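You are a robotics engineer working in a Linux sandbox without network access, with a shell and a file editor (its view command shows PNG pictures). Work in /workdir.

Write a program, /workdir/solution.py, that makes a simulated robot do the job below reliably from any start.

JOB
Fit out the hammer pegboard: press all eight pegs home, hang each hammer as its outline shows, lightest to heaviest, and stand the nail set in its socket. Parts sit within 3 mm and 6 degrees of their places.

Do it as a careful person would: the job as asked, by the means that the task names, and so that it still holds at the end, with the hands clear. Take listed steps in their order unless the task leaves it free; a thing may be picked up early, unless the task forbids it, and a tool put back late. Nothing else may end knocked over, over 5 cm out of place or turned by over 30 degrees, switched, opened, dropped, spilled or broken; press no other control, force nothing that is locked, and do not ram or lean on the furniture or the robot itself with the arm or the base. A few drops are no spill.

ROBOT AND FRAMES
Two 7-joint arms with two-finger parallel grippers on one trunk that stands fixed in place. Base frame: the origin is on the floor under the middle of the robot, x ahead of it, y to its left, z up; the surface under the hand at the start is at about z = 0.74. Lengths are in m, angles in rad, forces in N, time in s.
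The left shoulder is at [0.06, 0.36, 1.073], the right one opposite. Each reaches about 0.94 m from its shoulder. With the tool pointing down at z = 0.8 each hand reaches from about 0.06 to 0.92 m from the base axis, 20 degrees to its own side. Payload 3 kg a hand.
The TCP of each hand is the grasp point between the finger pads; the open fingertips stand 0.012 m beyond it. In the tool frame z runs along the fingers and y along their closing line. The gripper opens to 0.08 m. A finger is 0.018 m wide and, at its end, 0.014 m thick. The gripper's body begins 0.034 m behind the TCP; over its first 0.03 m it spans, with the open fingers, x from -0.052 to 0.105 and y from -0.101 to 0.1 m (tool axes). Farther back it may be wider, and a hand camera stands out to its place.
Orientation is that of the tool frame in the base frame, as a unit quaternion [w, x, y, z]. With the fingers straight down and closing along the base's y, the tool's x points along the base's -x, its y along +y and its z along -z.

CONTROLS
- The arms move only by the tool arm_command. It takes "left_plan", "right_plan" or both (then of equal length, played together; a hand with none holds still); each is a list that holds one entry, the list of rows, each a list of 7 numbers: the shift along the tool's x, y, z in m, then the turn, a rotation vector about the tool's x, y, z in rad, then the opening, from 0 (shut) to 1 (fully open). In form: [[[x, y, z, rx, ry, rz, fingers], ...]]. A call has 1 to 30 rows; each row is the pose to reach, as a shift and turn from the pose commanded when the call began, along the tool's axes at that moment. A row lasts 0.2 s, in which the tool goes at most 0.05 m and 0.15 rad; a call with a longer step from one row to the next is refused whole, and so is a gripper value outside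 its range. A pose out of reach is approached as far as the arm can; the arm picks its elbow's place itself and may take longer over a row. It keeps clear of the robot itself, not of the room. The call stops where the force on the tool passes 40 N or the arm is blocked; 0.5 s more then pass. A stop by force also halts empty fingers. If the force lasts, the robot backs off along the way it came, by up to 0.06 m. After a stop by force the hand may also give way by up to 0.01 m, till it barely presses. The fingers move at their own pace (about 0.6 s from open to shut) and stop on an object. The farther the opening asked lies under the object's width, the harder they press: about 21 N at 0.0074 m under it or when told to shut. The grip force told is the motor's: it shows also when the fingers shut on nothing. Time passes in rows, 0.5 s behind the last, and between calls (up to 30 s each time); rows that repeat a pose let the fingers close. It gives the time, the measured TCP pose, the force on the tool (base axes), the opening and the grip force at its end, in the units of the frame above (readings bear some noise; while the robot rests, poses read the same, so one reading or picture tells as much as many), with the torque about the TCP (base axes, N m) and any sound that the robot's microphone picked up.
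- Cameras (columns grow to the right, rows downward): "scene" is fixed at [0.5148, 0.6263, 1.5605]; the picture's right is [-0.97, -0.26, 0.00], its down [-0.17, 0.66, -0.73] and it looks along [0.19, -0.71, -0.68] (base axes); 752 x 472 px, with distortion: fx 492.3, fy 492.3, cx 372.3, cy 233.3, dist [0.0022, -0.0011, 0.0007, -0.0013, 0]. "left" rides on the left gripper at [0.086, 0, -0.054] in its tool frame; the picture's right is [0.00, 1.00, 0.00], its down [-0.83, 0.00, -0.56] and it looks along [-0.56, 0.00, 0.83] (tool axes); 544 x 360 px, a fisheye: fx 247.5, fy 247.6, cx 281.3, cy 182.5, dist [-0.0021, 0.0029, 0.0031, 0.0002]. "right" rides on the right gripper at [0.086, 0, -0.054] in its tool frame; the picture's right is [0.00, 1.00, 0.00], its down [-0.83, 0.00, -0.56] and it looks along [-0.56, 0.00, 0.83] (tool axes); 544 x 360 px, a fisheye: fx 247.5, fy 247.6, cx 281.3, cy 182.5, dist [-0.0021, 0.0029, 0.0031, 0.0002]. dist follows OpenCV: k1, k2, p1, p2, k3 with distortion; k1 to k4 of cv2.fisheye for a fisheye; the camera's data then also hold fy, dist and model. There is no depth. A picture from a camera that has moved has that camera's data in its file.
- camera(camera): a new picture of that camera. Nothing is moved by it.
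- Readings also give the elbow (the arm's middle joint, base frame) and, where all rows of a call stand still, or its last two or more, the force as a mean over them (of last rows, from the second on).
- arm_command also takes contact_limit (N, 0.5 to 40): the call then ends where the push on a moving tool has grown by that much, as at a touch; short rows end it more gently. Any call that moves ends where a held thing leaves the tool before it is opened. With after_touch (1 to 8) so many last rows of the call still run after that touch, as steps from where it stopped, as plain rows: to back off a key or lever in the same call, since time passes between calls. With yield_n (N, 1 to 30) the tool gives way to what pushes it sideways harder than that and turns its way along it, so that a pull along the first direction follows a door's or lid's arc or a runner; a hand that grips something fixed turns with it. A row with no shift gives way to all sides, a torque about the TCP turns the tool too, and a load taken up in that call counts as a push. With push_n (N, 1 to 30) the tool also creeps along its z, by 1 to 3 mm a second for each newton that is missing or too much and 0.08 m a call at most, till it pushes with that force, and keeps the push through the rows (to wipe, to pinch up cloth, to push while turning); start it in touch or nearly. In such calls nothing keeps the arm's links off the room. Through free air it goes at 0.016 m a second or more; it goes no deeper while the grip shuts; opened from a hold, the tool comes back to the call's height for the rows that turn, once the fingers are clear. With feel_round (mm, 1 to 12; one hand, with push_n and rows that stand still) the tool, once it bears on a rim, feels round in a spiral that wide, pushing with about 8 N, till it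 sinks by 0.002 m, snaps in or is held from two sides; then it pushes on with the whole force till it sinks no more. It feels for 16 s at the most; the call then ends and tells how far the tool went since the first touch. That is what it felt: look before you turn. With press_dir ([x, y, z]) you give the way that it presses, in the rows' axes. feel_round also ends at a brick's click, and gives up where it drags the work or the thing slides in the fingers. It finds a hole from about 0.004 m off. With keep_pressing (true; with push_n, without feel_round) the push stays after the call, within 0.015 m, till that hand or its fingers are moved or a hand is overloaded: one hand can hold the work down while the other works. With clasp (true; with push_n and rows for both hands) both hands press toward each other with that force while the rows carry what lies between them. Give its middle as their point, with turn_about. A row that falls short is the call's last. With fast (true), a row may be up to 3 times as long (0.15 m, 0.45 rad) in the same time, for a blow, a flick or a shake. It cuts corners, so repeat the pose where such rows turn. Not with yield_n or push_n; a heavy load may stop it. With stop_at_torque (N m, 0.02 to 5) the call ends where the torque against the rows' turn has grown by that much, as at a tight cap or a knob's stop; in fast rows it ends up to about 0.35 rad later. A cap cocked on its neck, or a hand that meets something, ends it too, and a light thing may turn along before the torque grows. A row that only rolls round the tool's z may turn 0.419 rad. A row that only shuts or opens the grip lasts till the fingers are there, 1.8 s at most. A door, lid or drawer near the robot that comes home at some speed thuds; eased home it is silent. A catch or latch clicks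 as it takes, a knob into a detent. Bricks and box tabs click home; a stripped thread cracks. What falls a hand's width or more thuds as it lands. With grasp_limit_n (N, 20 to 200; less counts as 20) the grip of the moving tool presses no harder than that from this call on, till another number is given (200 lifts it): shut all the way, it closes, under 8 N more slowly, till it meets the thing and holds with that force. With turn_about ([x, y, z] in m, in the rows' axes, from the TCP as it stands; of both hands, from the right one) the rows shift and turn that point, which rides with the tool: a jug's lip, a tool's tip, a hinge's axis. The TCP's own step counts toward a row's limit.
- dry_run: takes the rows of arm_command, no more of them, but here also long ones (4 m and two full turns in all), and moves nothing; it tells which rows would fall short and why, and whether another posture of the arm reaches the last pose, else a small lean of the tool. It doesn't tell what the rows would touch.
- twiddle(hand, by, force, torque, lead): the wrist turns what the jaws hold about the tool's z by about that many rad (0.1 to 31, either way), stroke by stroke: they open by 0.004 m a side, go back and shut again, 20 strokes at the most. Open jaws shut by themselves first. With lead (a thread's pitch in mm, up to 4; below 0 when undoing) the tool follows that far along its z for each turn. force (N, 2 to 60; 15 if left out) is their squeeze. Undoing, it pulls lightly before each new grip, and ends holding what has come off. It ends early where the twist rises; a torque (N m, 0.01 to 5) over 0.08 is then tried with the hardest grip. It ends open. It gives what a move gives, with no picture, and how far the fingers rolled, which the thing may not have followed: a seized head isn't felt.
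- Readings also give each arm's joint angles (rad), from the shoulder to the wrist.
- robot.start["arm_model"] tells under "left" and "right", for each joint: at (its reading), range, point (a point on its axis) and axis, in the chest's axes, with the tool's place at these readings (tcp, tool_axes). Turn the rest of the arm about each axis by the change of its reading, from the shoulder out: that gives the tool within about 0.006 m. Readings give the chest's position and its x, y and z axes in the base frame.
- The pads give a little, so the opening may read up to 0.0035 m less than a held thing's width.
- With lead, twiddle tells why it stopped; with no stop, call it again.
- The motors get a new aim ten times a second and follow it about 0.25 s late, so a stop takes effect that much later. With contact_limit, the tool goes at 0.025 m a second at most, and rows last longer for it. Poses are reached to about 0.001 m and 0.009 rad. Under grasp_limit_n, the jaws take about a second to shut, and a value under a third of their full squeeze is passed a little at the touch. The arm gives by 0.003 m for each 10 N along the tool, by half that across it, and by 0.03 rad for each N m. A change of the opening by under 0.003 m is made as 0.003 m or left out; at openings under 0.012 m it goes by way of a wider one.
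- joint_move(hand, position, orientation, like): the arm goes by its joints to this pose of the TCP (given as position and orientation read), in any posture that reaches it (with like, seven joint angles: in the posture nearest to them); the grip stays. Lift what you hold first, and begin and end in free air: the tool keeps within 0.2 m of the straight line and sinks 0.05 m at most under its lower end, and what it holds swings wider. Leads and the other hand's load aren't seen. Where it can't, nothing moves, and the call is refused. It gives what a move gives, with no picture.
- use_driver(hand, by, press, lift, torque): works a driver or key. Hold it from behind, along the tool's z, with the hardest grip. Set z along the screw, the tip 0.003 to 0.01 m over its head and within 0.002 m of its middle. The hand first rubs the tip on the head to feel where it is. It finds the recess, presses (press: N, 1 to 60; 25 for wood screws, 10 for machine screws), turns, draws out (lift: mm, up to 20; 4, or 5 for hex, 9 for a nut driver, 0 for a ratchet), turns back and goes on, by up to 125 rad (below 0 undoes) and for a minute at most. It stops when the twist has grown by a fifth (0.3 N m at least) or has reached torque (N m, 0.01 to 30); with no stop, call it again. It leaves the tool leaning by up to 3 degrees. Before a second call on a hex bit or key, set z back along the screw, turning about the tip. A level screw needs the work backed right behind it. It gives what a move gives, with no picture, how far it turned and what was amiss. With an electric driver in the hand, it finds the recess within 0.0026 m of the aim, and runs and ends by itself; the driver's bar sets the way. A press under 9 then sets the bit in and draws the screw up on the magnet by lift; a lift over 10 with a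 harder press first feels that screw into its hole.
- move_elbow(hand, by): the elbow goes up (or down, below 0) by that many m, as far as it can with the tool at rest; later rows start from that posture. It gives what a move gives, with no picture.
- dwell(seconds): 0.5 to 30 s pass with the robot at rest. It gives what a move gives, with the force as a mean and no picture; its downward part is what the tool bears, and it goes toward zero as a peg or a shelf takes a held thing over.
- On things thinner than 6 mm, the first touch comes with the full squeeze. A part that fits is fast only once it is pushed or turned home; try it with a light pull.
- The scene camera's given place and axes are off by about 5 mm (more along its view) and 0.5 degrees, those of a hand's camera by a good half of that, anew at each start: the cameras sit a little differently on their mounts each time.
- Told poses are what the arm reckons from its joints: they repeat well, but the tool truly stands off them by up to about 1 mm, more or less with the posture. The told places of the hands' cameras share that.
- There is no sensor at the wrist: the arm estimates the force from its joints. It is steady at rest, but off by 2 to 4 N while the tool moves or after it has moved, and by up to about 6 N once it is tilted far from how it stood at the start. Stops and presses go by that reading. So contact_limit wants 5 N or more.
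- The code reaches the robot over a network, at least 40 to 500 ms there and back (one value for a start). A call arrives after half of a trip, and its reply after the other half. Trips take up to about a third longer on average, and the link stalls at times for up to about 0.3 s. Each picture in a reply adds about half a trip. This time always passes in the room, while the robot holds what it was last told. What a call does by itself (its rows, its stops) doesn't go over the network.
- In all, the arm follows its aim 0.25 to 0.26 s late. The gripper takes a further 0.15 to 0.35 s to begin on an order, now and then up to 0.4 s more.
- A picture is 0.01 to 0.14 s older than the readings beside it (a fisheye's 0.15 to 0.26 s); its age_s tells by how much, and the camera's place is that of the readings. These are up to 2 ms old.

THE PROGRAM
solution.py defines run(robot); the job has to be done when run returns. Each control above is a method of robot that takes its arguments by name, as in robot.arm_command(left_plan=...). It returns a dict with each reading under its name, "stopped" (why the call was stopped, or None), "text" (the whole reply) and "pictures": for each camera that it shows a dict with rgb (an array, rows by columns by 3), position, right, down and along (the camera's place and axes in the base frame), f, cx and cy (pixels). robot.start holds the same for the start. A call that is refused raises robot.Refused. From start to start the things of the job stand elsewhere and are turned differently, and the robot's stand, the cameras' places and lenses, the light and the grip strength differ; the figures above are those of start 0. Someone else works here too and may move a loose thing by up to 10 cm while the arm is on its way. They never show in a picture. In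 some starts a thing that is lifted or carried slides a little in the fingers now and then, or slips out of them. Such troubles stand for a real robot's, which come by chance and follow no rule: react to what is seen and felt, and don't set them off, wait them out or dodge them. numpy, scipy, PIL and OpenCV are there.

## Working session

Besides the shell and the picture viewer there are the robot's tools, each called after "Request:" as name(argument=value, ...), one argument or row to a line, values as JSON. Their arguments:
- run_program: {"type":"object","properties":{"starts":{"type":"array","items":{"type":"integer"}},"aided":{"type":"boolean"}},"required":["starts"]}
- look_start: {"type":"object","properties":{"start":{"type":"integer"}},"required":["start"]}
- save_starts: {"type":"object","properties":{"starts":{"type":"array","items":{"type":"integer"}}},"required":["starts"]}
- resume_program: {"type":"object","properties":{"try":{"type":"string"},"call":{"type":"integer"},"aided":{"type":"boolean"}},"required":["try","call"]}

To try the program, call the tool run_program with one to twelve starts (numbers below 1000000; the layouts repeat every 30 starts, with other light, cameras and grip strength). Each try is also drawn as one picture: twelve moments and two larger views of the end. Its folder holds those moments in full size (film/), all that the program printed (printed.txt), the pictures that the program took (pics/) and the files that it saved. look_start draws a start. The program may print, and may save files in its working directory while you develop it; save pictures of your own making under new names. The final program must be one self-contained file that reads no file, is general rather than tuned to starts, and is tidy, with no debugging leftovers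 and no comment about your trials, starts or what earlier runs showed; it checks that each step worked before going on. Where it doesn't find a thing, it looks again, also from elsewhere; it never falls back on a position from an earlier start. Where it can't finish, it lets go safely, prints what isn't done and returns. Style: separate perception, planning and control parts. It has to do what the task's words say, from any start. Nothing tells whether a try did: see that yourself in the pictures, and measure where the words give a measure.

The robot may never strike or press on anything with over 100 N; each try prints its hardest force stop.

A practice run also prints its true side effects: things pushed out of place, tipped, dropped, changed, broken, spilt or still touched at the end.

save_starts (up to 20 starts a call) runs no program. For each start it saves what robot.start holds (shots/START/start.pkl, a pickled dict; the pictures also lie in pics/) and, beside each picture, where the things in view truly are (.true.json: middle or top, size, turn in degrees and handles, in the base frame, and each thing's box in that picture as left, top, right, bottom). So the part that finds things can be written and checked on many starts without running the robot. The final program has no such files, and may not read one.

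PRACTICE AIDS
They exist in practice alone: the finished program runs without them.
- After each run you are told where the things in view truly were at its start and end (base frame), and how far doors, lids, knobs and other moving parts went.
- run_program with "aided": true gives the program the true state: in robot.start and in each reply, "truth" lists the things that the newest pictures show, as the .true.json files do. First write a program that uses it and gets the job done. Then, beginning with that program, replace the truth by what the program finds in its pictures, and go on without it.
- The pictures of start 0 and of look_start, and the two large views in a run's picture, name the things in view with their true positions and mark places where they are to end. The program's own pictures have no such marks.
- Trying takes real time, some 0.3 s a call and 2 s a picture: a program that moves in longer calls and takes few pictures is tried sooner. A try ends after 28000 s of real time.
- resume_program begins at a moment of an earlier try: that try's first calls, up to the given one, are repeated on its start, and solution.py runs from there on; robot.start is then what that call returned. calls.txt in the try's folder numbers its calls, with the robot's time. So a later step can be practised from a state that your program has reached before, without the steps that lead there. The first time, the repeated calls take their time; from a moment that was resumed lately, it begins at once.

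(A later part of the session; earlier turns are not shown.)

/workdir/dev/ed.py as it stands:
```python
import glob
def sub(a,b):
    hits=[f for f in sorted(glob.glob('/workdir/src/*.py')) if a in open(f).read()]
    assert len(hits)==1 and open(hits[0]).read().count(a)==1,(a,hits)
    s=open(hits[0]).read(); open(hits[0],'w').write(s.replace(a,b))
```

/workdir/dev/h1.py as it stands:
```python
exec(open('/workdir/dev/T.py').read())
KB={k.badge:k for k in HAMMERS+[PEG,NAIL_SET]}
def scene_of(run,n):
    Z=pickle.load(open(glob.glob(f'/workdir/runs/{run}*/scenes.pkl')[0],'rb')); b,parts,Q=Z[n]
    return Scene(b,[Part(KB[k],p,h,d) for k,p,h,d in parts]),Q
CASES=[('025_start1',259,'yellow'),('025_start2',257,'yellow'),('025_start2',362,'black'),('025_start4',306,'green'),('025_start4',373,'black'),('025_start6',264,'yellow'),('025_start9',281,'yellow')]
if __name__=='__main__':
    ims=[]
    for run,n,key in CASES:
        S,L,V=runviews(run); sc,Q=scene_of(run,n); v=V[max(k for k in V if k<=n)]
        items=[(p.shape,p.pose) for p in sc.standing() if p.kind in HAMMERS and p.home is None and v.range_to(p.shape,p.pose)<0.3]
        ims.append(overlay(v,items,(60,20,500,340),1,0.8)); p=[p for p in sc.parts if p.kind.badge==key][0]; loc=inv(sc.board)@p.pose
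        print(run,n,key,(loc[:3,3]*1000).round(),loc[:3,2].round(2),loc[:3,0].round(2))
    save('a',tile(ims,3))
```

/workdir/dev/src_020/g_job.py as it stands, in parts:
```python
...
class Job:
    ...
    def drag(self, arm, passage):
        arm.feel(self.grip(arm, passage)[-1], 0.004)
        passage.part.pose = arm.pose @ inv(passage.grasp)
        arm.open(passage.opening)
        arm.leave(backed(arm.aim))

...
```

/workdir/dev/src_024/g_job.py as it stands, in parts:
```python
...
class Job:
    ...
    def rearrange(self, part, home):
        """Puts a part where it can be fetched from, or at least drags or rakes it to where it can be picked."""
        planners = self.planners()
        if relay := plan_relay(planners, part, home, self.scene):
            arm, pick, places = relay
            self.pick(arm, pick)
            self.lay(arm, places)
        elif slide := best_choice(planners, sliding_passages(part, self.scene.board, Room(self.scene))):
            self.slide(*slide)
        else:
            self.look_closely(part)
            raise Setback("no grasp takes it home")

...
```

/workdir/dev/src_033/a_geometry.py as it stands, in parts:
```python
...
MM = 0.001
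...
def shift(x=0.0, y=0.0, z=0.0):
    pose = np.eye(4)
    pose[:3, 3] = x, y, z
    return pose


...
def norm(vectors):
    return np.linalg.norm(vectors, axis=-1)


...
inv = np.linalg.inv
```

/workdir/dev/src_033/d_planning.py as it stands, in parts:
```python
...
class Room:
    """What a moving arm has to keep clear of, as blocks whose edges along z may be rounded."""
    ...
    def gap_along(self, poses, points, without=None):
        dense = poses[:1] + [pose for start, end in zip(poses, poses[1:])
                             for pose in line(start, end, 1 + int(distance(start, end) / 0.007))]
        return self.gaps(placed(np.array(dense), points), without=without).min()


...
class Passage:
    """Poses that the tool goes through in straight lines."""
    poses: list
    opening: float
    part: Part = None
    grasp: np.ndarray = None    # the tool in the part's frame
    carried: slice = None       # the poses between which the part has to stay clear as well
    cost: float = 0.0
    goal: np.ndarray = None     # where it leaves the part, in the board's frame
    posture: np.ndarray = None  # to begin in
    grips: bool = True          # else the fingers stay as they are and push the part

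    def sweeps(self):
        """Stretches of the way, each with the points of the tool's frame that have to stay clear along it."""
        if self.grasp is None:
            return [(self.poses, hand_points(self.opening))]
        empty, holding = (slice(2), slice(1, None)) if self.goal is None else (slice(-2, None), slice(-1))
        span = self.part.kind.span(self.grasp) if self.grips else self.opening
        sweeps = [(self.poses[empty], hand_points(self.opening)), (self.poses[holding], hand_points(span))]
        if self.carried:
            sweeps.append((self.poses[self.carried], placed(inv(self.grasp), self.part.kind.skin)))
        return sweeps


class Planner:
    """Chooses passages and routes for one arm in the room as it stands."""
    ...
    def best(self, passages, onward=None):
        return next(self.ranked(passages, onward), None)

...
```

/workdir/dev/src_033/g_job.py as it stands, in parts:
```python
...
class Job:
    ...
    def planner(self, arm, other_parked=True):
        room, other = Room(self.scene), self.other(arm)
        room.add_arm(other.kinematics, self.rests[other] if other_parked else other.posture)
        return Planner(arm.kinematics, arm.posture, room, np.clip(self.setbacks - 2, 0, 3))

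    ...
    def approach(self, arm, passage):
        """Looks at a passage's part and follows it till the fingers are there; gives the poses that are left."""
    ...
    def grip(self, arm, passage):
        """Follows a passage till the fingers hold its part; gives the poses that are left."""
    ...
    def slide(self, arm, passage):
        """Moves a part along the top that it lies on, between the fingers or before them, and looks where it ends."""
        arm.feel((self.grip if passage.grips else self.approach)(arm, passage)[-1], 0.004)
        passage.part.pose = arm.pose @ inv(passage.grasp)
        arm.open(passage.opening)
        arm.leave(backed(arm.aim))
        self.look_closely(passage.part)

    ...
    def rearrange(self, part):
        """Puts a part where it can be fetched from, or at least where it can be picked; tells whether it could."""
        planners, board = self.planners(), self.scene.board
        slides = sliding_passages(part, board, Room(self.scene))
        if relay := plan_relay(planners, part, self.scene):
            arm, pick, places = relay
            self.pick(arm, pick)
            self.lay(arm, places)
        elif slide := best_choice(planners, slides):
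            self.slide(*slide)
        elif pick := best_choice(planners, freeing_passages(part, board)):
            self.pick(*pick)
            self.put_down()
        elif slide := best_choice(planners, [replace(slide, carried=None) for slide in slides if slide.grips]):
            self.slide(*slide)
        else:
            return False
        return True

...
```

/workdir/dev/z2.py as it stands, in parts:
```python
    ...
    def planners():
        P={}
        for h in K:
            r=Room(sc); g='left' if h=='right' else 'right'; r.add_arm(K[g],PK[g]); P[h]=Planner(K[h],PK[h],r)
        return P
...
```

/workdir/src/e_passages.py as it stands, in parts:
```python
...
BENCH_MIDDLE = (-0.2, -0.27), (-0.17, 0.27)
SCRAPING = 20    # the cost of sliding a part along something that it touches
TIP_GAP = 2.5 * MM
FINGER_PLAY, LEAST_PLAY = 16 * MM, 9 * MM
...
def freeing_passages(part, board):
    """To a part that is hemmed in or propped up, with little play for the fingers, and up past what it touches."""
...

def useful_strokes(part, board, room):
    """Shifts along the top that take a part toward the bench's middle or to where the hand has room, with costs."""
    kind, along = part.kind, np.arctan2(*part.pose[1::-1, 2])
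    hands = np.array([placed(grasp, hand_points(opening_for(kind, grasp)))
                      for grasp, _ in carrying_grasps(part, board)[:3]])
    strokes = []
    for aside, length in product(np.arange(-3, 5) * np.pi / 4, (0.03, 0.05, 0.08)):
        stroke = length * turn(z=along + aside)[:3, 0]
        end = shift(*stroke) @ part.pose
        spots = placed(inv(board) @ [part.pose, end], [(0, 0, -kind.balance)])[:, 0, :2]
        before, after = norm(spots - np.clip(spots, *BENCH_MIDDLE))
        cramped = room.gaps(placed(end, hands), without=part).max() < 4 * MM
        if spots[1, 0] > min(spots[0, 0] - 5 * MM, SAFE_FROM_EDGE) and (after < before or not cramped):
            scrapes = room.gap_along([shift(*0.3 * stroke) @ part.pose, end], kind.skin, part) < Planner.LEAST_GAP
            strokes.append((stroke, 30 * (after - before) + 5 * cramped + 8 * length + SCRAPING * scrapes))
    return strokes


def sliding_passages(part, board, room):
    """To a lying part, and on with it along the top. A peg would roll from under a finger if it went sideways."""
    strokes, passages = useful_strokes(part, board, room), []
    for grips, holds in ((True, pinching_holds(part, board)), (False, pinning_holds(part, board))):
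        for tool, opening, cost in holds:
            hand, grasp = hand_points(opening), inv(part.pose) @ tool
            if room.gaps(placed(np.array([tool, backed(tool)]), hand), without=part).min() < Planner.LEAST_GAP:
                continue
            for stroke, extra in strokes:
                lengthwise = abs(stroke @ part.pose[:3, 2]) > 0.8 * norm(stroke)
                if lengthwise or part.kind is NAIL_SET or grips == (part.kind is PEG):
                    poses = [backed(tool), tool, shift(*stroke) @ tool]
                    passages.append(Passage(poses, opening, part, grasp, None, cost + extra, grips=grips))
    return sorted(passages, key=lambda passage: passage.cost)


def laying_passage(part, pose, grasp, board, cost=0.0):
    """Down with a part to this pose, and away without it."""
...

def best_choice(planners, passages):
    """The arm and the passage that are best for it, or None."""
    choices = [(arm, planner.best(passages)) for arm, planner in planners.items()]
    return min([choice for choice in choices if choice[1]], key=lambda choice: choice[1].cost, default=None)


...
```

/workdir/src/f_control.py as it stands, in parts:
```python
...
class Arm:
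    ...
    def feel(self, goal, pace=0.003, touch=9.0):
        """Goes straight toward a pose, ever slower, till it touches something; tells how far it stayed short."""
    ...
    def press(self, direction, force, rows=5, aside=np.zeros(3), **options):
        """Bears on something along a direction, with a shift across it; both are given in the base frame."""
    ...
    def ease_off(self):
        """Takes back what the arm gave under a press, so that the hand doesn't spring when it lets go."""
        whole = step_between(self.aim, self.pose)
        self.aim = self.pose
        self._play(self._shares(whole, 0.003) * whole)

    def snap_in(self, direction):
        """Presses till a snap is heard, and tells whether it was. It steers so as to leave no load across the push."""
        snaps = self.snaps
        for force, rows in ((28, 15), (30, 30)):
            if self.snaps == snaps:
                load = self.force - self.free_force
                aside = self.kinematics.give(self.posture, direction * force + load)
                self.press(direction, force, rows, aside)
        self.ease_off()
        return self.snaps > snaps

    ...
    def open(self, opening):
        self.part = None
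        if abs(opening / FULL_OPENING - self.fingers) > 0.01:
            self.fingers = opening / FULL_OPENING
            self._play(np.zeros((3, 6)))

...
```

```bash
cd /workdir && cat src/a_geometry.py src/b_models.py; cat dev/x_pin.py dev/x_nail.py dev/c5.py
```

```text
"""Fits out the hammer pegboard: presses the pegs home, hangs the hammers and stands the nail set.

The file has six parts: geometry, models, perception, planning, control and the job.
A pose is a 4 x 4 matrix. Tables of shapes are in mm, all else is in m, rad and N.
"""
from dataclasses import dataclass, replace
from functools import cache
from heapq import merge
from itertools import cycle, product, repeat

import cv2
import numpy as np
from scipy.spatial.transform import Rotation

MM = 0.001


class Setback(Exception):
    """A step did not work; the job may look again and retry."""


class Slip(Setback):
    """A part has left the fingers."""


# ======================================================================================
# Geometry
# ======================================================================================

def shift(x=0.0, y=0.0, z=0.0):
    pose = np.eye(4)
    pose[:3, 3] = x, y, z
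    return pose


def turn(x=0.0, y=0.0, z=0.0):
    pose = np.eye(4)
    pose[:3, :3] = cv2.Rodrigues(np.array([x, y, z], float))[0]
    return pose


def step(six):
    """The pose made of a shift and a rotation vector."""
    return shift(*six[:3]) @ turn(*six[3:])


def step_between(start, end):
    """The shift and rotation vector that lead from one pose to another, in the axes of the first."""
    change = inv(start) @ end
    return np.r_[change[:3, 3], Rotation.from_matrix(change[:3, :3]).as_rotvec()]


def line(start, end, count):
    """Evenly spaced poses after start, up to end."""
    whole = step_between(start, end)
    return [start @ step(whole * (k + 1) / count) for k in range(count)]


def placed(pose, points):
    """Points given in a frame, in the axes that its pose (or each of many poses) is given in."""
    points = np.asarray(points, float)
    if pose.ndim == 2:
        return points @ pose[:3, :3].T + pose[:3, 3]
    return points @ pose[:, :3, :3].transpose(0, 2, 1) + pose[:, None, :3, 3]


def norm(vectors):
    return np.linalg.norm(vectors, axis=-1)


def distance(pose, other):
    return norm(pose[:3, 3] - other[:3, 3])


def is_upright(pose):
    return pose[2, 2] > 0.9


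inv = np.linalg.inv


# ======================================================================================
# Models
#
# The board's frame stands on the table under the board's face, in line with the middle
# of the peg rack: x into the board, y to the left, z up. A part's frame is at its top
# (head, knob or cap) with z pointing out of that top; a hanging hammer has the board's axes.
# ======================================================================================

class Shape:
    """A union of convex pieces, each spanning two neighbouring rings of a painted section."""

    def __init__(self, *sections):
        self.sections = sections
        self.pieces = [np.vstack(rings[k:k + 2]) for _, rings in sections for k in range(len(rings) - 1)]
        self.paints = [paint for paint, rings in sections for _ in range(len(rings) - 1)]
        self.points = np.vstack(self.pieces)


def oval(squareness):
    """A unit ring: a circle at squareness 2, more and more a square above that."""
    angle = np.linspace(0, 2 * np.pi, 16, endpoint=False)
    circle = np.c_[np.cos(angle), np.sin(angle)]
    return np.sign(circle) * np.abs(circle) ** (2 / squareness)


def rod(stations, flatten=1.0, squareness=2):
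    """Rings along -z from (distance from the top, radius)."""
    ring = oval(squareness)
    return np.array([np.c_[ring * [flatten * radius, radius], np.full(len(ring), -depth)]
                     for depth, radius in stations]) * MM


def bar(stations, squareness):
    """Rings along y from (y, top, bottom, half thickness)."""
    across, up = oval(squareness).T
    return np.array([np.c_[across * half, np.full(len(up), y), (up * (bottom - top) - top - bottom) / 2]
                     for y, top, bottom, half in stations]) * MM


def block(*stations):
    """Oblong rings along z from (z, x from, x to, y from, y to)."""
    return np.array([[(x0, y0, z), (x1, y0, z), (x1, y1, z), (x0, y1, z)] for z, x0, x1, y0, y1 in stations]) * MM


def skin(rings, spacing):
    """Points over the sides of a section, about a spacing apart."""
    patches = []
    for near, far in zip(rings, rings[1:]):
        for ring in np.linspace(near, far, 2 + int(norm(far - near).max() / spacing)):
            patches += [np.linspace(a, b, 1 + int(norm(b - a) / spacing), endpoint=False)
                        for a, b in zip(ring, np.roll(ring, 1, axis=0))]
    points = np.vstack(patches)
    return points[np.unique(np.round(points / (spacing / 2)), axis=0, return_index=True)[1]]


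@dataclass(eq=False)
class Kind:
    """What is known of a part before it is seen."""
    name: str
    shape: Shape
    badge: str            # the paint that gives it away
    length: float
    width: float          # where it is gripped
    rest_height: float    # of its axis, lying on a top
    balance: float        # distance of the centre of mass from the top
    home: np.ndarray = None    # in the board's frame

    def __post_init__(self):
        self.skin = np.vstack([skin(rings, 6 * MM) for _, rings in self.shape.sections])

    def span(self, grasp):
        """How far apart the pads are when they hold it, from the sides or end to end."""
        return self.length if abs(grasp[2, 1]) > 0.9 else self.width


def hammer_kind(name, colour, y, balance, head, handle):
    shape = Shape(*[("steel", rings) for rings in head], ("ash", handle[:4]), (colour, handle[3:]))
    half, _, _ = shape.points.max(0)
    return Kind(name, shape, colour, -handle[-1, 0, 2], 2 * handle[2, :, 1].max(), half, balance * MM,
                shift(-COLLAR - half - 2 * MM, y * MM, 290 * MM))


COLLAR = 3 * MM
HAMMERS = [
    hammer_kind("4 oz tack hammer", "yellow", 199.3, 59, [
        bar([(42.6, 6.2, 11.8, 2.8), (41.2, 4.4, 13.3, 4), (24.3, 2, 16.8, 6.1), (10.3, 0.5, 18.4, 9),
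             (-2.1, 0, 18.2, 9.1), (-13.6, 0.1, 17.6, 8.6), (-34.3, 1.8, 15.5, 6.6), (-35, 3.3, 14.3, 5.7)], 4.1)],
        rod([(15, 8.7), (45, 7.8), (73, 7.1), (112.2, 8.9), (175, 9.2), (222, 10.2), (225, 8.8)], 0.8, 2.6)),
    hammer_kind("8 oz curved claw hammer", "green", 86.3, 72, [
        bar([(48.2, 4.9, 21.1, 8.9), (46.6, 0.9, 24, 11.6), (36, 0.7, 23.8, 11.6), (31.1, 3.4, 20.1, 8.5),
             (25.1, 4.1, 18.5, 7.6), (10, 3.5, 20.6, 9.4)], 2),
        rod([(0, 9.5), (1.8, 12.6), (35.9, 13.7), (36.5, 12.1)], 0.73, 3.8),
        bar([(-3.4, -0.2, 20, 9.5), (-9.3, 0.5, 20.3, 9.2), (-18, 3.5, 20.4, 9.8), (-25.4, 8, 23.8, 10.5),
             (-33.2, 15.5, 30.7, 10.6), (-41, 28.4, 40.1, 10.7), (-47.3, 45.6, 49.1, 10.8)], 5.8)],
        rod([(35, 11.3), (57, 10.3), (79, 9.4), (125, 11.6), (200, 12.2), (245.7, 13.9), (250, 12.5)], 0.74, 2.9)),
    hammer_kind("12 oz straight claw hammer", "black", -53.7, 63, [
        bar([(60.3, 4.6, 24, 10.1), (58.8, 1.1, 27.4, 13.2), (36.7, 0.7, 27.4, 13.2), (31.4, 4, 25, 10.3),
             (24.6, 6.1, 23.7, 9), (11.1, 2.2, 26.6, 11.9)], 2.1),
        rod([(0.2, 10.9), (0.6, 12.7), (37.7, 15.3), (38.2, 13.3)], 0.7, 4.5),
        bar([(-3.5, 0, 17.8, 10.8), (-13.7, 0.6, 18.3, 10.2), (-26.5, 4.1, 17.6, 11.1), (-38.7, 8.6, 19.4, 11),
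             (-51.7, 15.9, 22.9, 11.1), (-63.2, 24.7, 26.1, 11)], 5.9)],
        rod([(36, 11.9), (60, 10.5), (85, 9.7), (128.6, 12), (208, 12.7), (253.8, 14.3), (258, 12.9)], 0.77, 2.8)),
    hammer_kind("16 oz cross peen hammer", "white", -177.6, 53, [
        bar([(33, 6.7, 28.8, 11.6), (30.9, 3.3, 32.7, 14), (22.9, 1.3, 34, 14.9), (3.2, 0, 34, 16.1),
             (-15.2, 0.3, 34.3, 16), (-25.6, 5.9, 33.8, 14.7), (-34, 12.9, 31.8, 13.7), (-37, 16.6, 28.6, 11.7)], 3.4)],
        rod([(30, 11.5), (52, 10.4), (74, 9.3), (120.8, 11.7), (192, 12.4), (236.1, 13.9), (240, 11.9)], 0.78, 2.6)),
]
PEG = Kind("peg", Shape(("walnut", rod([(0, 6), (3, 8.9), (10.6, 8.9)])), ("walnut", rod([(9, 4.8), (56, 4.8)])),
                        ("walnut", rod([(55, 8.9), (58, 8.9)])), ("walnut", rod([(57, 5.7), (71, 5.7), (72, 4.8)]))),
           "walnut", 72 * MM, 10 * MM, 9 * MM, 32 * MM)
SEATED_PEG = Shape(*PEG.shape.sections[:3])
PEG_STANDS_OUT = 58 * MM
NAIL_SET = Kind("nail set", Shape(("red", rod([(0, 5.4), (20.5, 5.4)], squareness=12)),
                                  ("steel", rod([(20, 3.85), (81.5, 3.85), (104, 1.1)]))),
                "red", 104 * MM, 11 * MM, 5 * MM, 40 * MM, shift(-30 * MM, -243.4 * MM, 189 * MM))

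SHOWN_AT_HOME = {PEG: SEATED_PEG, NAIL_SET: Shape(NAIL_SET.shape.sections[0], ("steel", rod([(20, 3.85), (53, 3.85)])))}

# Each paint as the logarithm of its colour over the table's: brightness, red-green, yellow-blue.
TINTS = {"yellow": (0.04, 0.04, 0.86), "green": (-0.27, -0.57, -0.26), "black": (-0.62, -0.12, -0.3),
         "white": (0.58, -0.12, -0.26), "ash": (0.09, 0.08, 0.19), "steel": (-0.5, -0.05, -0.19),
         "red": (-0.31, 0.67, 0.25), "walnut": (-0.55, 0.16, 0.08)}

HOLES = np.array([(0, 220.9, 267.9), (0, 178.8, 268), (0, 110.6, 266.2), (0, 63.6, 261.8), (0, -28.6, 260.9),
                  (0, -77.7, 267.3), (0, -154.1, 251.6), (0, -200.2, 251.5)]) * MM
PEG_HOMES = [shift(*hole) @ turn(y=-np.pi / 2) @ shift(z=PEG_STANDS_OUT) for hole in HOLES]
RACK_PLACES = [shift((-248 + 42 * row) * MM, side * MM, 78 * MM) for side in (24, -24) for row in range(4)]
SPINS = np.array([turn(z=angle) for angle in np.radians(np.arange(0, 360, 45))])
LEANS_IN_RACK = [np.eye(4), *shift(z=-60 * MM) @ SPINS @ turn(x=0.25) @ shift(z=63 * MM)]
LEANS_IN_HOLE = shift(z=-PEG_STANDS_OUT) @ SPINS @ turn(x=0.06) @ inv(SPINS) @ shift(z=PEG_STANDS_OUT)
SOCKET = block((77.6, -44.8, 0, -261, -227.5), (135, -44.8, 0, -261, -227.5))
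SOCKET_TOP = SOCKET[..., 2].max()

# What shows on the board's face: the painted outlines, the holes and the socket.
BOARD = Shape(*[("outline", placed(kind.home, rings) * [0, 1, 1])
                for kind in HAMMERS for _, rings in kind.shape.sections],
              *[("hole", hole + rod([(0, 5.9)] * 2)[..., ::-1]) for hole in HOLES], ("socket", SOCKET))
OUTLINES_MIDDLE = (0, 0, 0.2)

TABLE_HEIGHT = 0.74
FURNITURE = {
    "table": block((-60, -355, 22, -1100, 395), (0, -355, 22, -1100, 395)),
    "socket": SOCKET,
    "rack": block((0, -266, -104, -40, 40), (20, -266, -104, -40, 40)),
    "rack's tie": block((0, -104, 0, -40, 40), (12, -104, 0, -40, 40)),
    "rack's foot": block((0, -266, -104, -55, 55), (4, -266, -104, -55, 55)),
    "wall": block((-700, 20, 200, -1500, 1500), (1200, 20, 200, -1500, 1500)),
    "board": block((0, 0, 22, -277, 265), (345, 0, 22, -277, 265)),
    "cradle": block((0, -214, -157, -381, -358), (18, -214, -157, -381, -358)),
    "other work": block((0, -325, -105, -1100, -470), (32, -325, -105, -1100, -470)),
    "other tools": block((0, -330, 0, -1100, -640), (150, -330, 0, -1100, -640)),
    "poster's foot": block((0, -75, -55, -1100, -502), (45, -75, -55, -1100, -502)),
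    "poster": block((20, -66, 22, -1100, -502), (330, -66, 22, -1100, -502)),
}
# The heights at which things lie on the furniture.
TOPS = {"table": 0.0, "rack": 20 * MM, "rack's tie": 12 * MM, "rack's foot": 4 * MM, "cradle": 11 * MM}
ROBOT_STAND = block((0, -400, 200, -550, 550), (750, -400, 200, -550, 550))
ARM_BASE = block((-340, -90, 90, -90, 90), (90, -90, 90, -90, 90))

# The dark finger pads of the open hand as its camera sees them, in the tool's frame.
PAD_RIM = np.array([(8, 49.9, 10.7), (8, 38.6, 10.5), (-1, 38, 9.4), (-6, 39.1, 8.1), (-10, 40.6, -4.2),
                    (-10, 49.3, -4.1), (8, 49.6, -4.6)]) * MM
PADS = Shape(*[("pad", [PAD_RIM * [1, side, 1]] * 2) for side in (1, -1)])

CAMERA_PLACE, CAMERA_ALONG = np.array([(0.086, 0, -0.054), (-0.56, 0, 0.83)])
FULL_OPENING = 0.08
PALM_DEPTH = 34 * MM
FINGER = block((12, -9, 9, 0, 13), (-5, -9, 9, 0, 15), (-22, -10.5, 10.5, 0, 26), (-34, -10.5, 10.5, 0, 26))
HAND_BODY = [block((-34, 0, 0, -80, 80), (-34, -21, 21, -101, 101), (-60, -26, 26, -103, 103),
                   (-100, -32, 32, -95, 95), (-135, -42, 42, -90, 90)),
             block((-47, -52, -22, -32, 32), (-85, -52, -22, -32, 32)),
             block((-47, 88, 100, -18, 18), (-68, 72, 114, -18, 18), (-90, 30, 100, -18, 18))]
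PALM_EDGE = Shape(*[("hand", block((-34, -21, 21, y, y + 26), (-50, -24, 24, y, y + 26)))
                    for y in range(-104, 104, 26)])


def fingers(points, opening):
    """Points of one finger, for both fingers at an opening."""
    return [(points + [0, opening / 2, 0]) * [1, side, 1] for side in (1, -1)]


FINGER_SKIN = skin(FINGER, 6 * MM)
BODY_SKIN = np.vstack([skin(rings, 11 * MM) for rings in HAND_BODY])


def hand_points(opening):
    return np.vstack([BODY_SKIN] + fingers(FINGER_SKIN, opening))


@dataclass(eq=False)
class Part:
    kind: Kind
    pose: np.ndarray = None    # in the base frame; None while it is held or lost
    home: np.ndarray = None    # in the board's frame, once it has been put there
    done: bool = False         # seen to sit there as it should
    placings: int = 0          # how often it has been put there

    @property
    def shape(self):
        """As much of it as shows."""
        return self.kind.shape if self.home is None else SHOWN_AT_HOME.get(self.kind, self.kind.shape)

    def touches(self, other):
        """Whether there is no room for a finger between the two."""
        spots, others = (placed(part.pose, part.kind.skin[::4]) for part in (self, other))
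        return norm(spots[:, None] - others).min() < 0.02

    def lose(self):
        self.pose, self.home, self.done = None, None, False


LYING = turn(y=np.pi / 2)


def top_under(points):
    """The heights of what things lie on at these points of the board's frame."""
    heights = np.zeros(np.shape(points)[:-1])
    for name, height in TOPS.items():
        corners = FURNITURE[name][0, :, :2]
        over = (points[..., :2] > corners.min(0)) & (points[..., :2] < corners.max(0))
        heights = np.maximum(heights, height * over.all(-1))
    return heights


def laid_down(board, kind, pose):
    """The pose of a part that lies at rest with the place and heading of this one; a hammer's handle slopes."""
    bearing = shift(z=-0.015 if kind in HAMMERS else -kind.balance)
    local = inv(board) @ pose @ bearing
    level = shift(*local[:2, 3], top_under(local[:3, 3]) + kind.rest_height) @ turn(z=np.arctan2(*local[1::-1, 2]))
    handle = placed(inv(bearing), kind.skin[kind.skin[:, 2] < -0.05])
    spots = placed(level @ LYING, handle)
    slope = ((spots[:, 2] - top_under(spots)) / -handle[:, 2]).min() if kind in HAMMERS else 0
    return board @ level @ LYING @ turn(y=-max(slope, -0.15)) @ inv(bearing)


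@dataclass
class Scene:
    board: np.ndarray
    parts: list

    def standing(self, without=()):
        return [part for part in self.parts if part.pose is not None and part not in without]

    def free_rack_places(self):
        places = [self.board @ place for place in RACK_PLACES]
        return [place for place in places if all(distance(place, part.pose) > 0.021 for part in self.standing())]

def run(robot):
    STATE['truth'] = robot.start.get('truth'); spy = Spy(robot)
    job = Job(spy); part = job.nail_set
    def where():
        t = [t for t in STATE['truth'] if 'nail set' in t['name']][0]; return np.array(t['centre']) * 1000, t['yaw']
    try:
        job.find_board(); job.find_parts(); b = job.scene.board
        job.take([part], part.kind.home); arm = job.carrier
        job.lay(arm, [(shift(z=0.004) @ laid_down(b, NAIL_SET, b @ shift(-0.235, -0.385) @ LYING), 0)])
        job.look_closely(part)
        for depth, lean, roll, finger, heading, stroke, force in TESTS:
            c0, y0 = where(); p0 = part.pose
            top = placed(part.pose, (0, 0, -depth * MM)); top[2] = 0.74 + (11 if depth < 20 else 9) * MM
            opening = FULL_OPENING if finger else 0.0
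            tool = shift(*top) @ turn(z=heading) @ turn(y=np.pi - lean) @ shift(-9 * MM * (lean > 0), finger * MM, -12 * MM) @ turn(z=roll)
            way = np.r_[stroke, 0] * MM
            passage = job.planner(arm).best([Passage([backed(tool), tool, shift(*way) @ tool], opening, part, inv(part.pose) @ tool, None, grips=False)])
            if passage is None: builtins.print('no plan', depth, lean, finger); continue
            arm.open(opening); job.travel(arm, passage); arm.feel(moved(tool, b, z=0.008), 0.008, touch=15); f0 = arm.force
            arm.feel(tool); arm.free_force = arm.force; arm.press(-b[:3, 2], force); f1, z1 = arm.force, (arm.pose - tool)[2, 3]; s = arm.pose
            arm.press(-b[:3, 2], force, 10, way); f2 = arm.force; went = (arm.pose - s)[:3, 3]
            arm.leave(moved(arm.pose, b, z=0.02), backed(moved(arm.pose, b, z=0.02)))
            part.pose = shift(*way) @ part.pose; arm.open(0.05); job.look_closely(part); c1, y1 = where()
            cap = (placed(part.pose, (0, 0, -depth * MM)) - placed(p0, (0, 0, -depth * MM))) * 1000
            builtins.print(depth, lean, finger, f'dz{z1*1000:.1f} F', f1 - f0, f2 - f0, 'went', went * 1000, 'spot', cap[:2], 'mid', (c1 - c0)[:2], 'yaw', y0, y1)
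    except Exception: traceback.print_exc(file=sys.stdout)
    pickle.dump((robot.start, LOG), open('log.pkl', 'wb'))
    print('calls', STATE['n'], 't', STATE['t'], 'cpu', time.process_time())
TESTS = [(10, 0, 0, 0, 0, (0, -25), 6), (10, 0.3, 0, 47, 0.8, (0, 25), 6), (10, 0.55, 0, 0, 0, (-15, -20), 6), (10, 0.6, np.pi, 0, 0, (5, 20), 6),
         (50, 0, 0, 0, 0, (-25, 0), 6), (50, 0.55, 0, 0, 0, (20, 0), 6), (50, 0, 0, 47, 0, (0, -25), 6), (50, 0.55, 0, 0, 0, (0, 25), 6), (10, 0.3, 0, 47, 0.8, (0, -20), 9), (75, 0.8, np.pi, 0, 0, (-20, 0), 9)]

# ---------------- experiment: open the fingers on purpose with the nail set in them, several times ----------------
def run(robot):
    STATE['truth'] = robot.start.get('truth'); spy = Spy(robot)
    rng = np.random.default_rng(int(abs(robot.start['left_position'][0]) * 1e4) + SEED)
    notes = []; paths = {}
    for name in ('slide', 'lay'):
        def mk(f, name):
            def g(self, arm, *a, **k):
                notes.append(name if name == 'lay' else 'drag' if a[0].grips else 'rake'); print('DO', notes[-1]); return f(self, arm, *a, **k)
            return g
        setattr(Job, name, mk(getattr(Job, name), name))
    job = Job(spy); part = job.nail_set
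    def fetch_and_drop():
        job.take([part], part.kind.home); arm = job.carrier
        if arm not in paths:
            passage = job.planner(arm).best(homing_passages(part, part.kind.home, arm.grasp, job.scene.board))
            stops = job.planner(arm, other_parked=False).route(passage.posture, arm.points())
            low = arm.kinematics.solve((shift(z=-0.06) @ arm.pose)[None], arm.posture[None], 10)[0]
            paths[arm] = np.vstack([low, arm.posture, stops])
        path = paths[arm]; at = rng.uniform(0, len(path) - 1) if rng.random() < 0.7 else rng.uniform(0, 1.5); k = int(at)
        job.park(job.other(arm)); goal = path[k] + (at - k) * (path[k + 1] - path[k])
        job.go(arm, goal); arm.leave(arm.kinematics.pose(goal))
        where = (inv(job.scene.board) @ arm.pose @ inv(arm.grasp))[:3, 3]
        builtins.print(' '.join(notes), f"| #{STATE['n']} drop at", (where * 1000).round()); notes.clear(); print('DROP')
        arm.open(0.03); spy.dwell(seconds=2); arm.trail = []
    _stand = Job.stand
    steps = Job.open_steps
    def open_steps(self):
        out = steps(self)
        if not paths and out: out = out[:-1] + [('nail set', lambda _: None if notes[-1:] == ['x'] else fetch_and_drop(), None)] * N + out[-1:]
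        return out
    Job.open_steps = open_steps
    _attempt = Job.attempt
    def attempt(self, title, action, *a):
        if STATE.get('stop') and title == 'nail set': return False
        ok = _attempt(self, title, action, *a)
        if not ok and title == 'nail set': STATE['stop'] = True
        return ok
    Job.attempt = attempt
    try: job.run()
    except Exception: traceback.print_exc(file=sys.stdout)
    builtins.print(' '.join(notes))
    pickle.dump((robot.start, LOG), open('log.pkl', 'wb'))
    print('calls', STATE['n'], 't', STATE['t'], 'cpu', time.process_time())
SEED, N = 3, 8
# offline: physically resting poses of the nail set about the cradle or the board; which plan exists?
exec(open('/workdir/dev/z2.py').read().split('def sim(a)')[0])
def height(P):
    x,y=P[...,0]*1000,P[...,1]*1000; h=np.zeros(x.shape); ins=(abs(y+370)<11)&(x>-214)&(x<-158)
    blk=ins&((x>-170)|(x<-202)); h[ins]=5; h[blk]=np.where(abs(y+370)<4.5,11.5,17.5)[blk]; return h/1000
def rest(b,x,y,a):
    k=NAIL_SET; flat=shift(x,y)@turn(z=a)@LYING@shift(z=k.balance); pts=placed(flat,k.skin); s=k.skin[:,2]+k.balance
    need=height(pts)-pts[:,2]; best=None
    for sl in np.linspace(-0.5,0.5,201):
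        z=(need-sl*s).max()
        if best is None or z<best[0]: best=z,sl
    return b@shift(x,y,best[0])@turn(z=a)@LYING@turn(y=-np.arctan(best[1]))@shift(z=k.balance)
def sim(a):
    mode,seed=a; rng=np.random.default_rng(seed); s=seed%30
    sc,part,home,planners=setup(s,'nail',rng); b=sc.board; t0=time.time(); part.pose=None; room=Room(sc)
    while True:
        if mode=='cradle': pose=rest(b,rng.uniform(-0.24,-0.13),rng.uniform(-0.41,-0.33),rng.uniform(-np.pi,np.pi) if seed%2 else rng.normal(0,0.4))
        elif mode=='tray':
            pose=rest(b,rng.uniform(-0.28,-0.01),rng.uniform(-0.49,-0.41),rng.uniform(-np.pi,np.pi)); x,y,z=placed(inv(b)@pose,part.kind.skin).T*1000
            if ((x>20)|((x>-208)&(x<-110)&(y<-472))|((x<-262)&(y<-465))|((x>-72)&(x<-62)&(y<-505))).any(): continue
            break
        else: pose=rest(b,rng.uniform(-0.09,-0.005),rng.uniform(-0.36,-0.12),rng.uniform(-np.pi,np.pi))
        l=placed(inv(b)@pose,part.kind.skin)
        if abs(pose[2,2])<0.35 and (mode=='cradle' or room.gaps(placed(pose,part.kind.skin)[None])[0]>0): break
    part.pose=pose; loc=inv(b)@pose; c=placed(loc,(0,0,-part.kind.balance))
    o=f'{mode} {seed} ({c[0]*1000:.0f},{c[1]*1000:.0f},{c[2]*1000:.0f}) {np.degrees(np.arctan2(loc[1,2],loc[0,2])):.0f}/{np.degrees(np.arcsin(loc[2,2])):.0f}:'
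    for _ in range(5):
        if plan_fetch(planners(),[part],home,b): o+=' fetch'; break
        if plan_relay(planners(),part,sc): o+=' relay'; break
        slides=sliding_passages(part,b,Room(sc)); d=best_choice(planners(),slides)
        if not d:
            if best_choice(planners(),freeing_passages(part,b)): o+=' free'; break
            d=best_choice(planners(),[replace(x,carried=None) for x in slides if x.grips]); o+=' blind'*bool(d)
        if not d: o+=' NONE'; break
        new=d[1].poses[-1]@inv(d[1].grasp); o+=f' {"drag" if d[1].grips else "rake"}{distance(new,part.pose)*1000:.0f}'
        if not d[1].grips:   # an off-centre push mostly turns it
            new=pushed(part,d[1])
        l=inv(b)@new@shift(z=-part.kind.balance); part.pose=rest(b,l[0,3],l[1,3],np.arctan2(l[1,2],l[0,2]))
    else: o+=' NONE'
    return o+f' {time.time()-t0:.0f}s'
def pushed(part,p):
    k=part.kind; pose=part.pose; tips=np.vstack(fingers(FINGER_SKIN,p.opening)); path=line(p.poses[1],p.poses[-1],120); way=(p.poses[-1]-p.poses[1])[:3,3]; way/=norm(way)
    for T in path:
        for _ in range(4):
            q=placed(inv(pose)@T,tips); hit=(np.hypot(q[:,0],q[:,1])<np.where(q[:,2]>-0.02,0.0065,0.005))&(q[:,2]<0)&(q[:,2]>-k.length)
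            if not hit.any(): break
            s=q[hit,2]+k.balance; s=0 if s.min()<0<s.max() else s[np.argmin(abs(s))]
            n=np.cross([0,0,1],pose[:3,2]); n*=np.sign(n@way); f=0.0005/(1+s*s/0.028**2); c=placed(pose,(0,0,-k.balance))
            pose=shift(*c+f*n)@turn(z=f*np.cross(s*pose[:3,2],n)[2]/0.028**2)@shift(*-c)@pose
    return pose
if __name__=='__main__':
    from multiprocessing import Pool
    with Pool(2) as P: R=P.map(sim,[(sys.argv[1],k) for k in range(int(sys.argv[2]))],1)
    from collections import Counter
    print(Counter(' '.join(w.rstrip('0123456789') for w in r.split(':')[1].split()[:-1]) for r in R))
    print(' | '.join(r.split(' ',1)[1].rsplit(' ',1)[0].replace(' NONE','') for r in R if 'NONE' in r)); print('ok',np.mean(['NONE' not in r for r in R]),'max time',max(int(r.split()[-1][:-1]) for r in R))
```

```bash
cd /workdir && cat > /tmp/e1.py <<'EOF'
exec(open('/workdir/dev/ed.py').read())
sub('''SCRAPING = 20    # the cost of sliding a part along something that it touches
''','')
sub('''def useful_strokes(part, board, room):
    """Shifts along the top that take a part toward the bench's middle or to where the hand has room, with costs."""''',
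'''def useful_strokes(part, board, room, scraping):
    """Shifts along the top that take a part toward the bench's middle or to where the hand has room, with costs.

    They are those that keep it clear of other things or, with scraping, those that don't.
    """''')
sub('''            scrapes = room.gap_along([shift(*0.3 * stroke) @ part.pose, end], kind.skin, part) < Planner.LEAST_GAP
            strokes.append((stroke, 30 * (after - before) + 5 * cramped + 8 * length + SCRAPING * scrapes))
''','''            gap = room.gap_along([shift(*0.3 * stroke) @ part.pose, end], kind.skin, part)
            if scraping == (gap < Planner.LEAST_GAP):
                strokes.append((stroke, 30 * (after - before) + 5 * cramped + 8 * length - 200 * min(gap, 0)))
''')
sub('''def sliding_passages(part, board, room):
    """To a lying part, and on with it along the top. A peg would roll from under a finger if it went sideways."""
    strokes, passages = useful_strokes(part, board, room), []
''','''def sliding_passages(part, scene, scraping=False):
    """To a lying part, and on with it along the top. A peg would roll from under a finger if it went sideways."""
    board, room = scene.board, Room(scene)
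    strokes, passages = useful_strokes(part, board, room, scraping), []
''')
sub('''    return sorted(passages, key=lambda passage: passage.cost)


def laying_passage''','''    return sorted(passages, key=lambda passage: passage.cost)[:1500]


def laying_passage''')
sub('''def best_choice(planners, passages):
    """The arm and the passage that are best for it, or None."""
    choices = [(arm, planner.best(passages)) for arm, planner in planners.items()]
    return min([choice for choice in choices if choice[1]], key=lambda choice: choice[1].cost, default=None)
''','''def best_choice(planners, passages, batch=300):
    """The arm and the passage that are best for it, or None. A long list is gone through batch by batch."""
    for first in range(0, len(passages), batch):
        choices = [(arm, planner.best(passages[first:first + batch])) for arm, planner in planners.items()]
        if choices := [choice for choice in choices if choice[1]]:
            return min(choices, key=lambda choice: choice[1].cost)
''')
sub('''    grips: bool = True          # else the fingers stay as they are and push the part''',
    '''    grips: bool = True          # else the fingers stay as they are and bear on top of the part''')
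sub('''    def snap_in(self, direction):''','''    def drag(self, direction, stroke):
        """Bears lightly on what lies before the fingertips, and takes it along."""
        self.free_force = self.force
        self.press(direction, 6)
        self.press(direction, 6, int(norm(stroke) / (4 * MM)) + 2, stroke)
        self.ease_off()

    def snap_in(self, direction):''')
sub('''        """Moves a part along the top that it lies on, between the fingers or before them, and looks where it ends."""
        arm.feel((self.grip if passage.grips else self.approach)(arm, passage)[-1], 0.004)
        passage.part.pose = arm.pose @ inv(passage.grasp)
''','''        """Moves a part along the top that it lies on, between the fingers or under them, and looks where it ends."""
        if passage.grips:
            arm.feel(self.grip(arm, passage)[-1], 0.004)
        else:
            end = self.approach(arm, passage)[-1]
            arm.drag(-self.scene.board[:3, 2], (end - arm.aim)[:3, 3])
        passage.part.pose = arm.pose @ inv(passage.grasp)
''')
sub('''        planners, board = self.planners(), self.scene.board
        slides = sliding_passages(part, board, Room(self.scene))
''','''        planners = self.planners()
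''')
sub('''best_choice(planners, slides):''','''best_choice(planners, sliding_passages(part, self.scene)):''')
sub('''best_choice(planners, freeing_passages(part, board)):''','''best_choice(planners, freeing_passages(part, self.scene.board)):''')
sub('''best_choice(planners, [replace(slide, carried=None) for slide in slides if slide.grips]):''',
    '''best_choice(planners, sliding_passages(part, self.scene, scraping=True)):''')
EOF
python3 /tmp/e1.py && grep -n "cache" src/*.py; cat dev/z2.py; cat dev/c6.py
```

```text
src/a_geometry.py:7:from functools import cache
# offline: random lying poses of a dropped part; which plan exists?
src=open('/workdir/dev/q3.py').read().split('def sim')[0]; exec(src)
def setup(s,key,rng):
    S=start(s); K={h:Kinematics(S['arm_model'][h],S['chest position']) for h in('left','right')}
    PK={h:rest_posture(K[h],np.array(S[h+'_joint angles'])) for h in K}
    sc=true_scene(s); b=sc.board
    n=7 if key=='peg' else 8
    order=list(rng.permutation(8))
    for k in range(n): p=sc.parts[order[k]]; p.home=PEG_HOMES[k]; p.pose=b@p.home; p.done=True
    if key=='peg': part=sc.parts[order[n]]; home=PEG_HOMES[n]
    else:
        i=list(KINDS).index(key); part=sc.parts[8+i]; home=part.kind.home
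        for p in sc.parts[8:8+i]: p.home=p.kind.home; p.pose=b@p.home; p.done=True
    part.pose=None; room=Room(sc); kind=part.kind
    while True:
        y=rng.uniform(-0.25,0.25) if key=='peg' else rng.uniform(-0.42,-0.15) if key=='nail' else home[1,3]+rng.uniform(-0.15,0.15)
        pose=laid_down(b,kind,b@shift(rng.uniform(-0.3,-0.005),y)@turn(z=rng.uniform(-np.pi,np.pi))@LYING@shift(z=kind.balance))
        pts=placed(pose,kind.skin); loc=placed(inv(b),pts)
        if room.gaps(pts[None])[0]>0 and np.ptp(top_under(loc))<0.005: break
    part.pose=pose
    def planners():
        P={}
        for h in K:
            r=Room(sc); g='left' if h=='right' else 'right'; r.add_arm(K[g],PK[g]); P[h]=Planner(K[h],PK[h],r)
        return P
    return sc,part,home,planners
def sim(a):
    key,seed=a; rng=np.random.default_rng(seed); s=seed%30
    sc,part,home,planners=setup(s,key,rng); b=sc.board; t0=time.time()
    loc=inv(b)@part.pose; c=placed(loc,(0,0,-part.kind.balance))
    o=f'{key} {seed} ({c[0]*1000:.0f},{c[1]*1000:.0f}) {np.degrees(np.arctan2(loc[1,2],loc[0,2])):.0f}:'
    for _ in range(5):
        if plan_fetch(planners(),[part],home,b): o+=' fetch'; break
        r=plan_relay(planners(),part,sc)
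        if r and key=='peg' and not is_upright(r[2][0][0]): o+=' lay'+'E'*int(abs(r[1].grasp[2,1])>.9); part.pose=b@planners()[r[0]].best([laying_passage(part,p,r[1].grasp,b,c) for p,c in r[2]]).goal; continue
        if r:
            o+=' relay'
            if key=='peg' and len(sys.argv)>3: g=r[1].grasp; o+=f'_{np.arcsin(g[2,2]):.2f}_{int(g[1,1]<0)}_'
            break
        d=best_choice(planners(),sliding_passages(part,b,Room(sc)))
        if not d: o+=' NONE'; break
        name='drag' if d[1].grips else 'rake'
        new=d[1].poses[-1]@inv(d[1].grasp); o+=f' {name[:4]}{distance(new,part.pose)*1000:.0f}'; part.pose=new
    else: o+=' NONE'
    return o+f' {time.time()-t0:.0f}s'
if __name__=='__main__':
    from multiprocessing import Pool
    with Pool(2) as P: R=P.map(sim,[(sys.argv[1],k) for k in range(int(sys.argv[2]))],1)
    from collections import Counter
    print(Counter(' '.join(w.rstrip('0123456789') for w in r.split(':')[1].split()[:-1]) for r in R))
    print(' | '.join(r.split(' ',1)[1].rsplit(' ',1)[0].replace(' NONE','') for r in R if 'NONE' in r)); print('ok',np.mean(['NONE' not in r for r in R]),'max time',max(int(r.split()[-1][:-1]) for r in R))
# plans for saved scenes:  RUN:CALL ...
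exec(open('/workdir/dev/h1.py').read().split('CASES=')[0])
for a in sys.argv[1:]:
    run,n,*key=a.split(':'); Z=pickle.load(open(glob.glob(f'/workdir/runs/{run}*/scenes.pkl')[0],'rb')); n=min(Z,key=lambda k:abs(k-int(n)))
    sc,Q=scene_of(run,n); S,L=pickle.load(open(glob.glob(f'/workdir/runs/{run}*/log.pkl')[0],'rb')); b=sc.board
    K={h:Kinematics(S['arm_model'][h],S['chest position']) for h in('left','right')}; PK={h:rest_posture(K[h],np.array(S[h+'_joint angles'])) for h in K}
    part=[p for p in sc.parts if p.kind.badge==(key or ['red'])[0]][0]; P={}
    for h in K:
        r=Room(sc); g='left' if h=='right' else 'right'; r.add_arm(K[g],PK[g]); P[h]=Planner(K[h],PK[h],r)
    loc=inv(b)@part.pose; t=time.time(); print(run,n,'top',(loc[:3,3]*1000).round(),'tip',(placed(loc,(0,0,-part.kind.length))*1000).round())
    f=plan_fetch(P,[part],part.kind.home,b); r=None if f else plan_relay(P,part,sc); t1=time.time()
    d=None if f or r else best_choice(P,sliding_passages(part,b,Room(sc)))
    show=lambda c: c and f'{c[0]} cost {c[1].cost:.1f} o{c[1].opening*1000:.0f} grasp {(c[1].grasp[:3,3]*1000).round()} stroke {((c[1].poses[-1]-c[1].poses[1])[:3,3]*1000).round()} grips {c[1].grips}'
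    print('   fetch',show(f),'relay',show(r),'slide',show(d),f'{t1-t:.0f}s {time.time()-t1:.0f}s')
```

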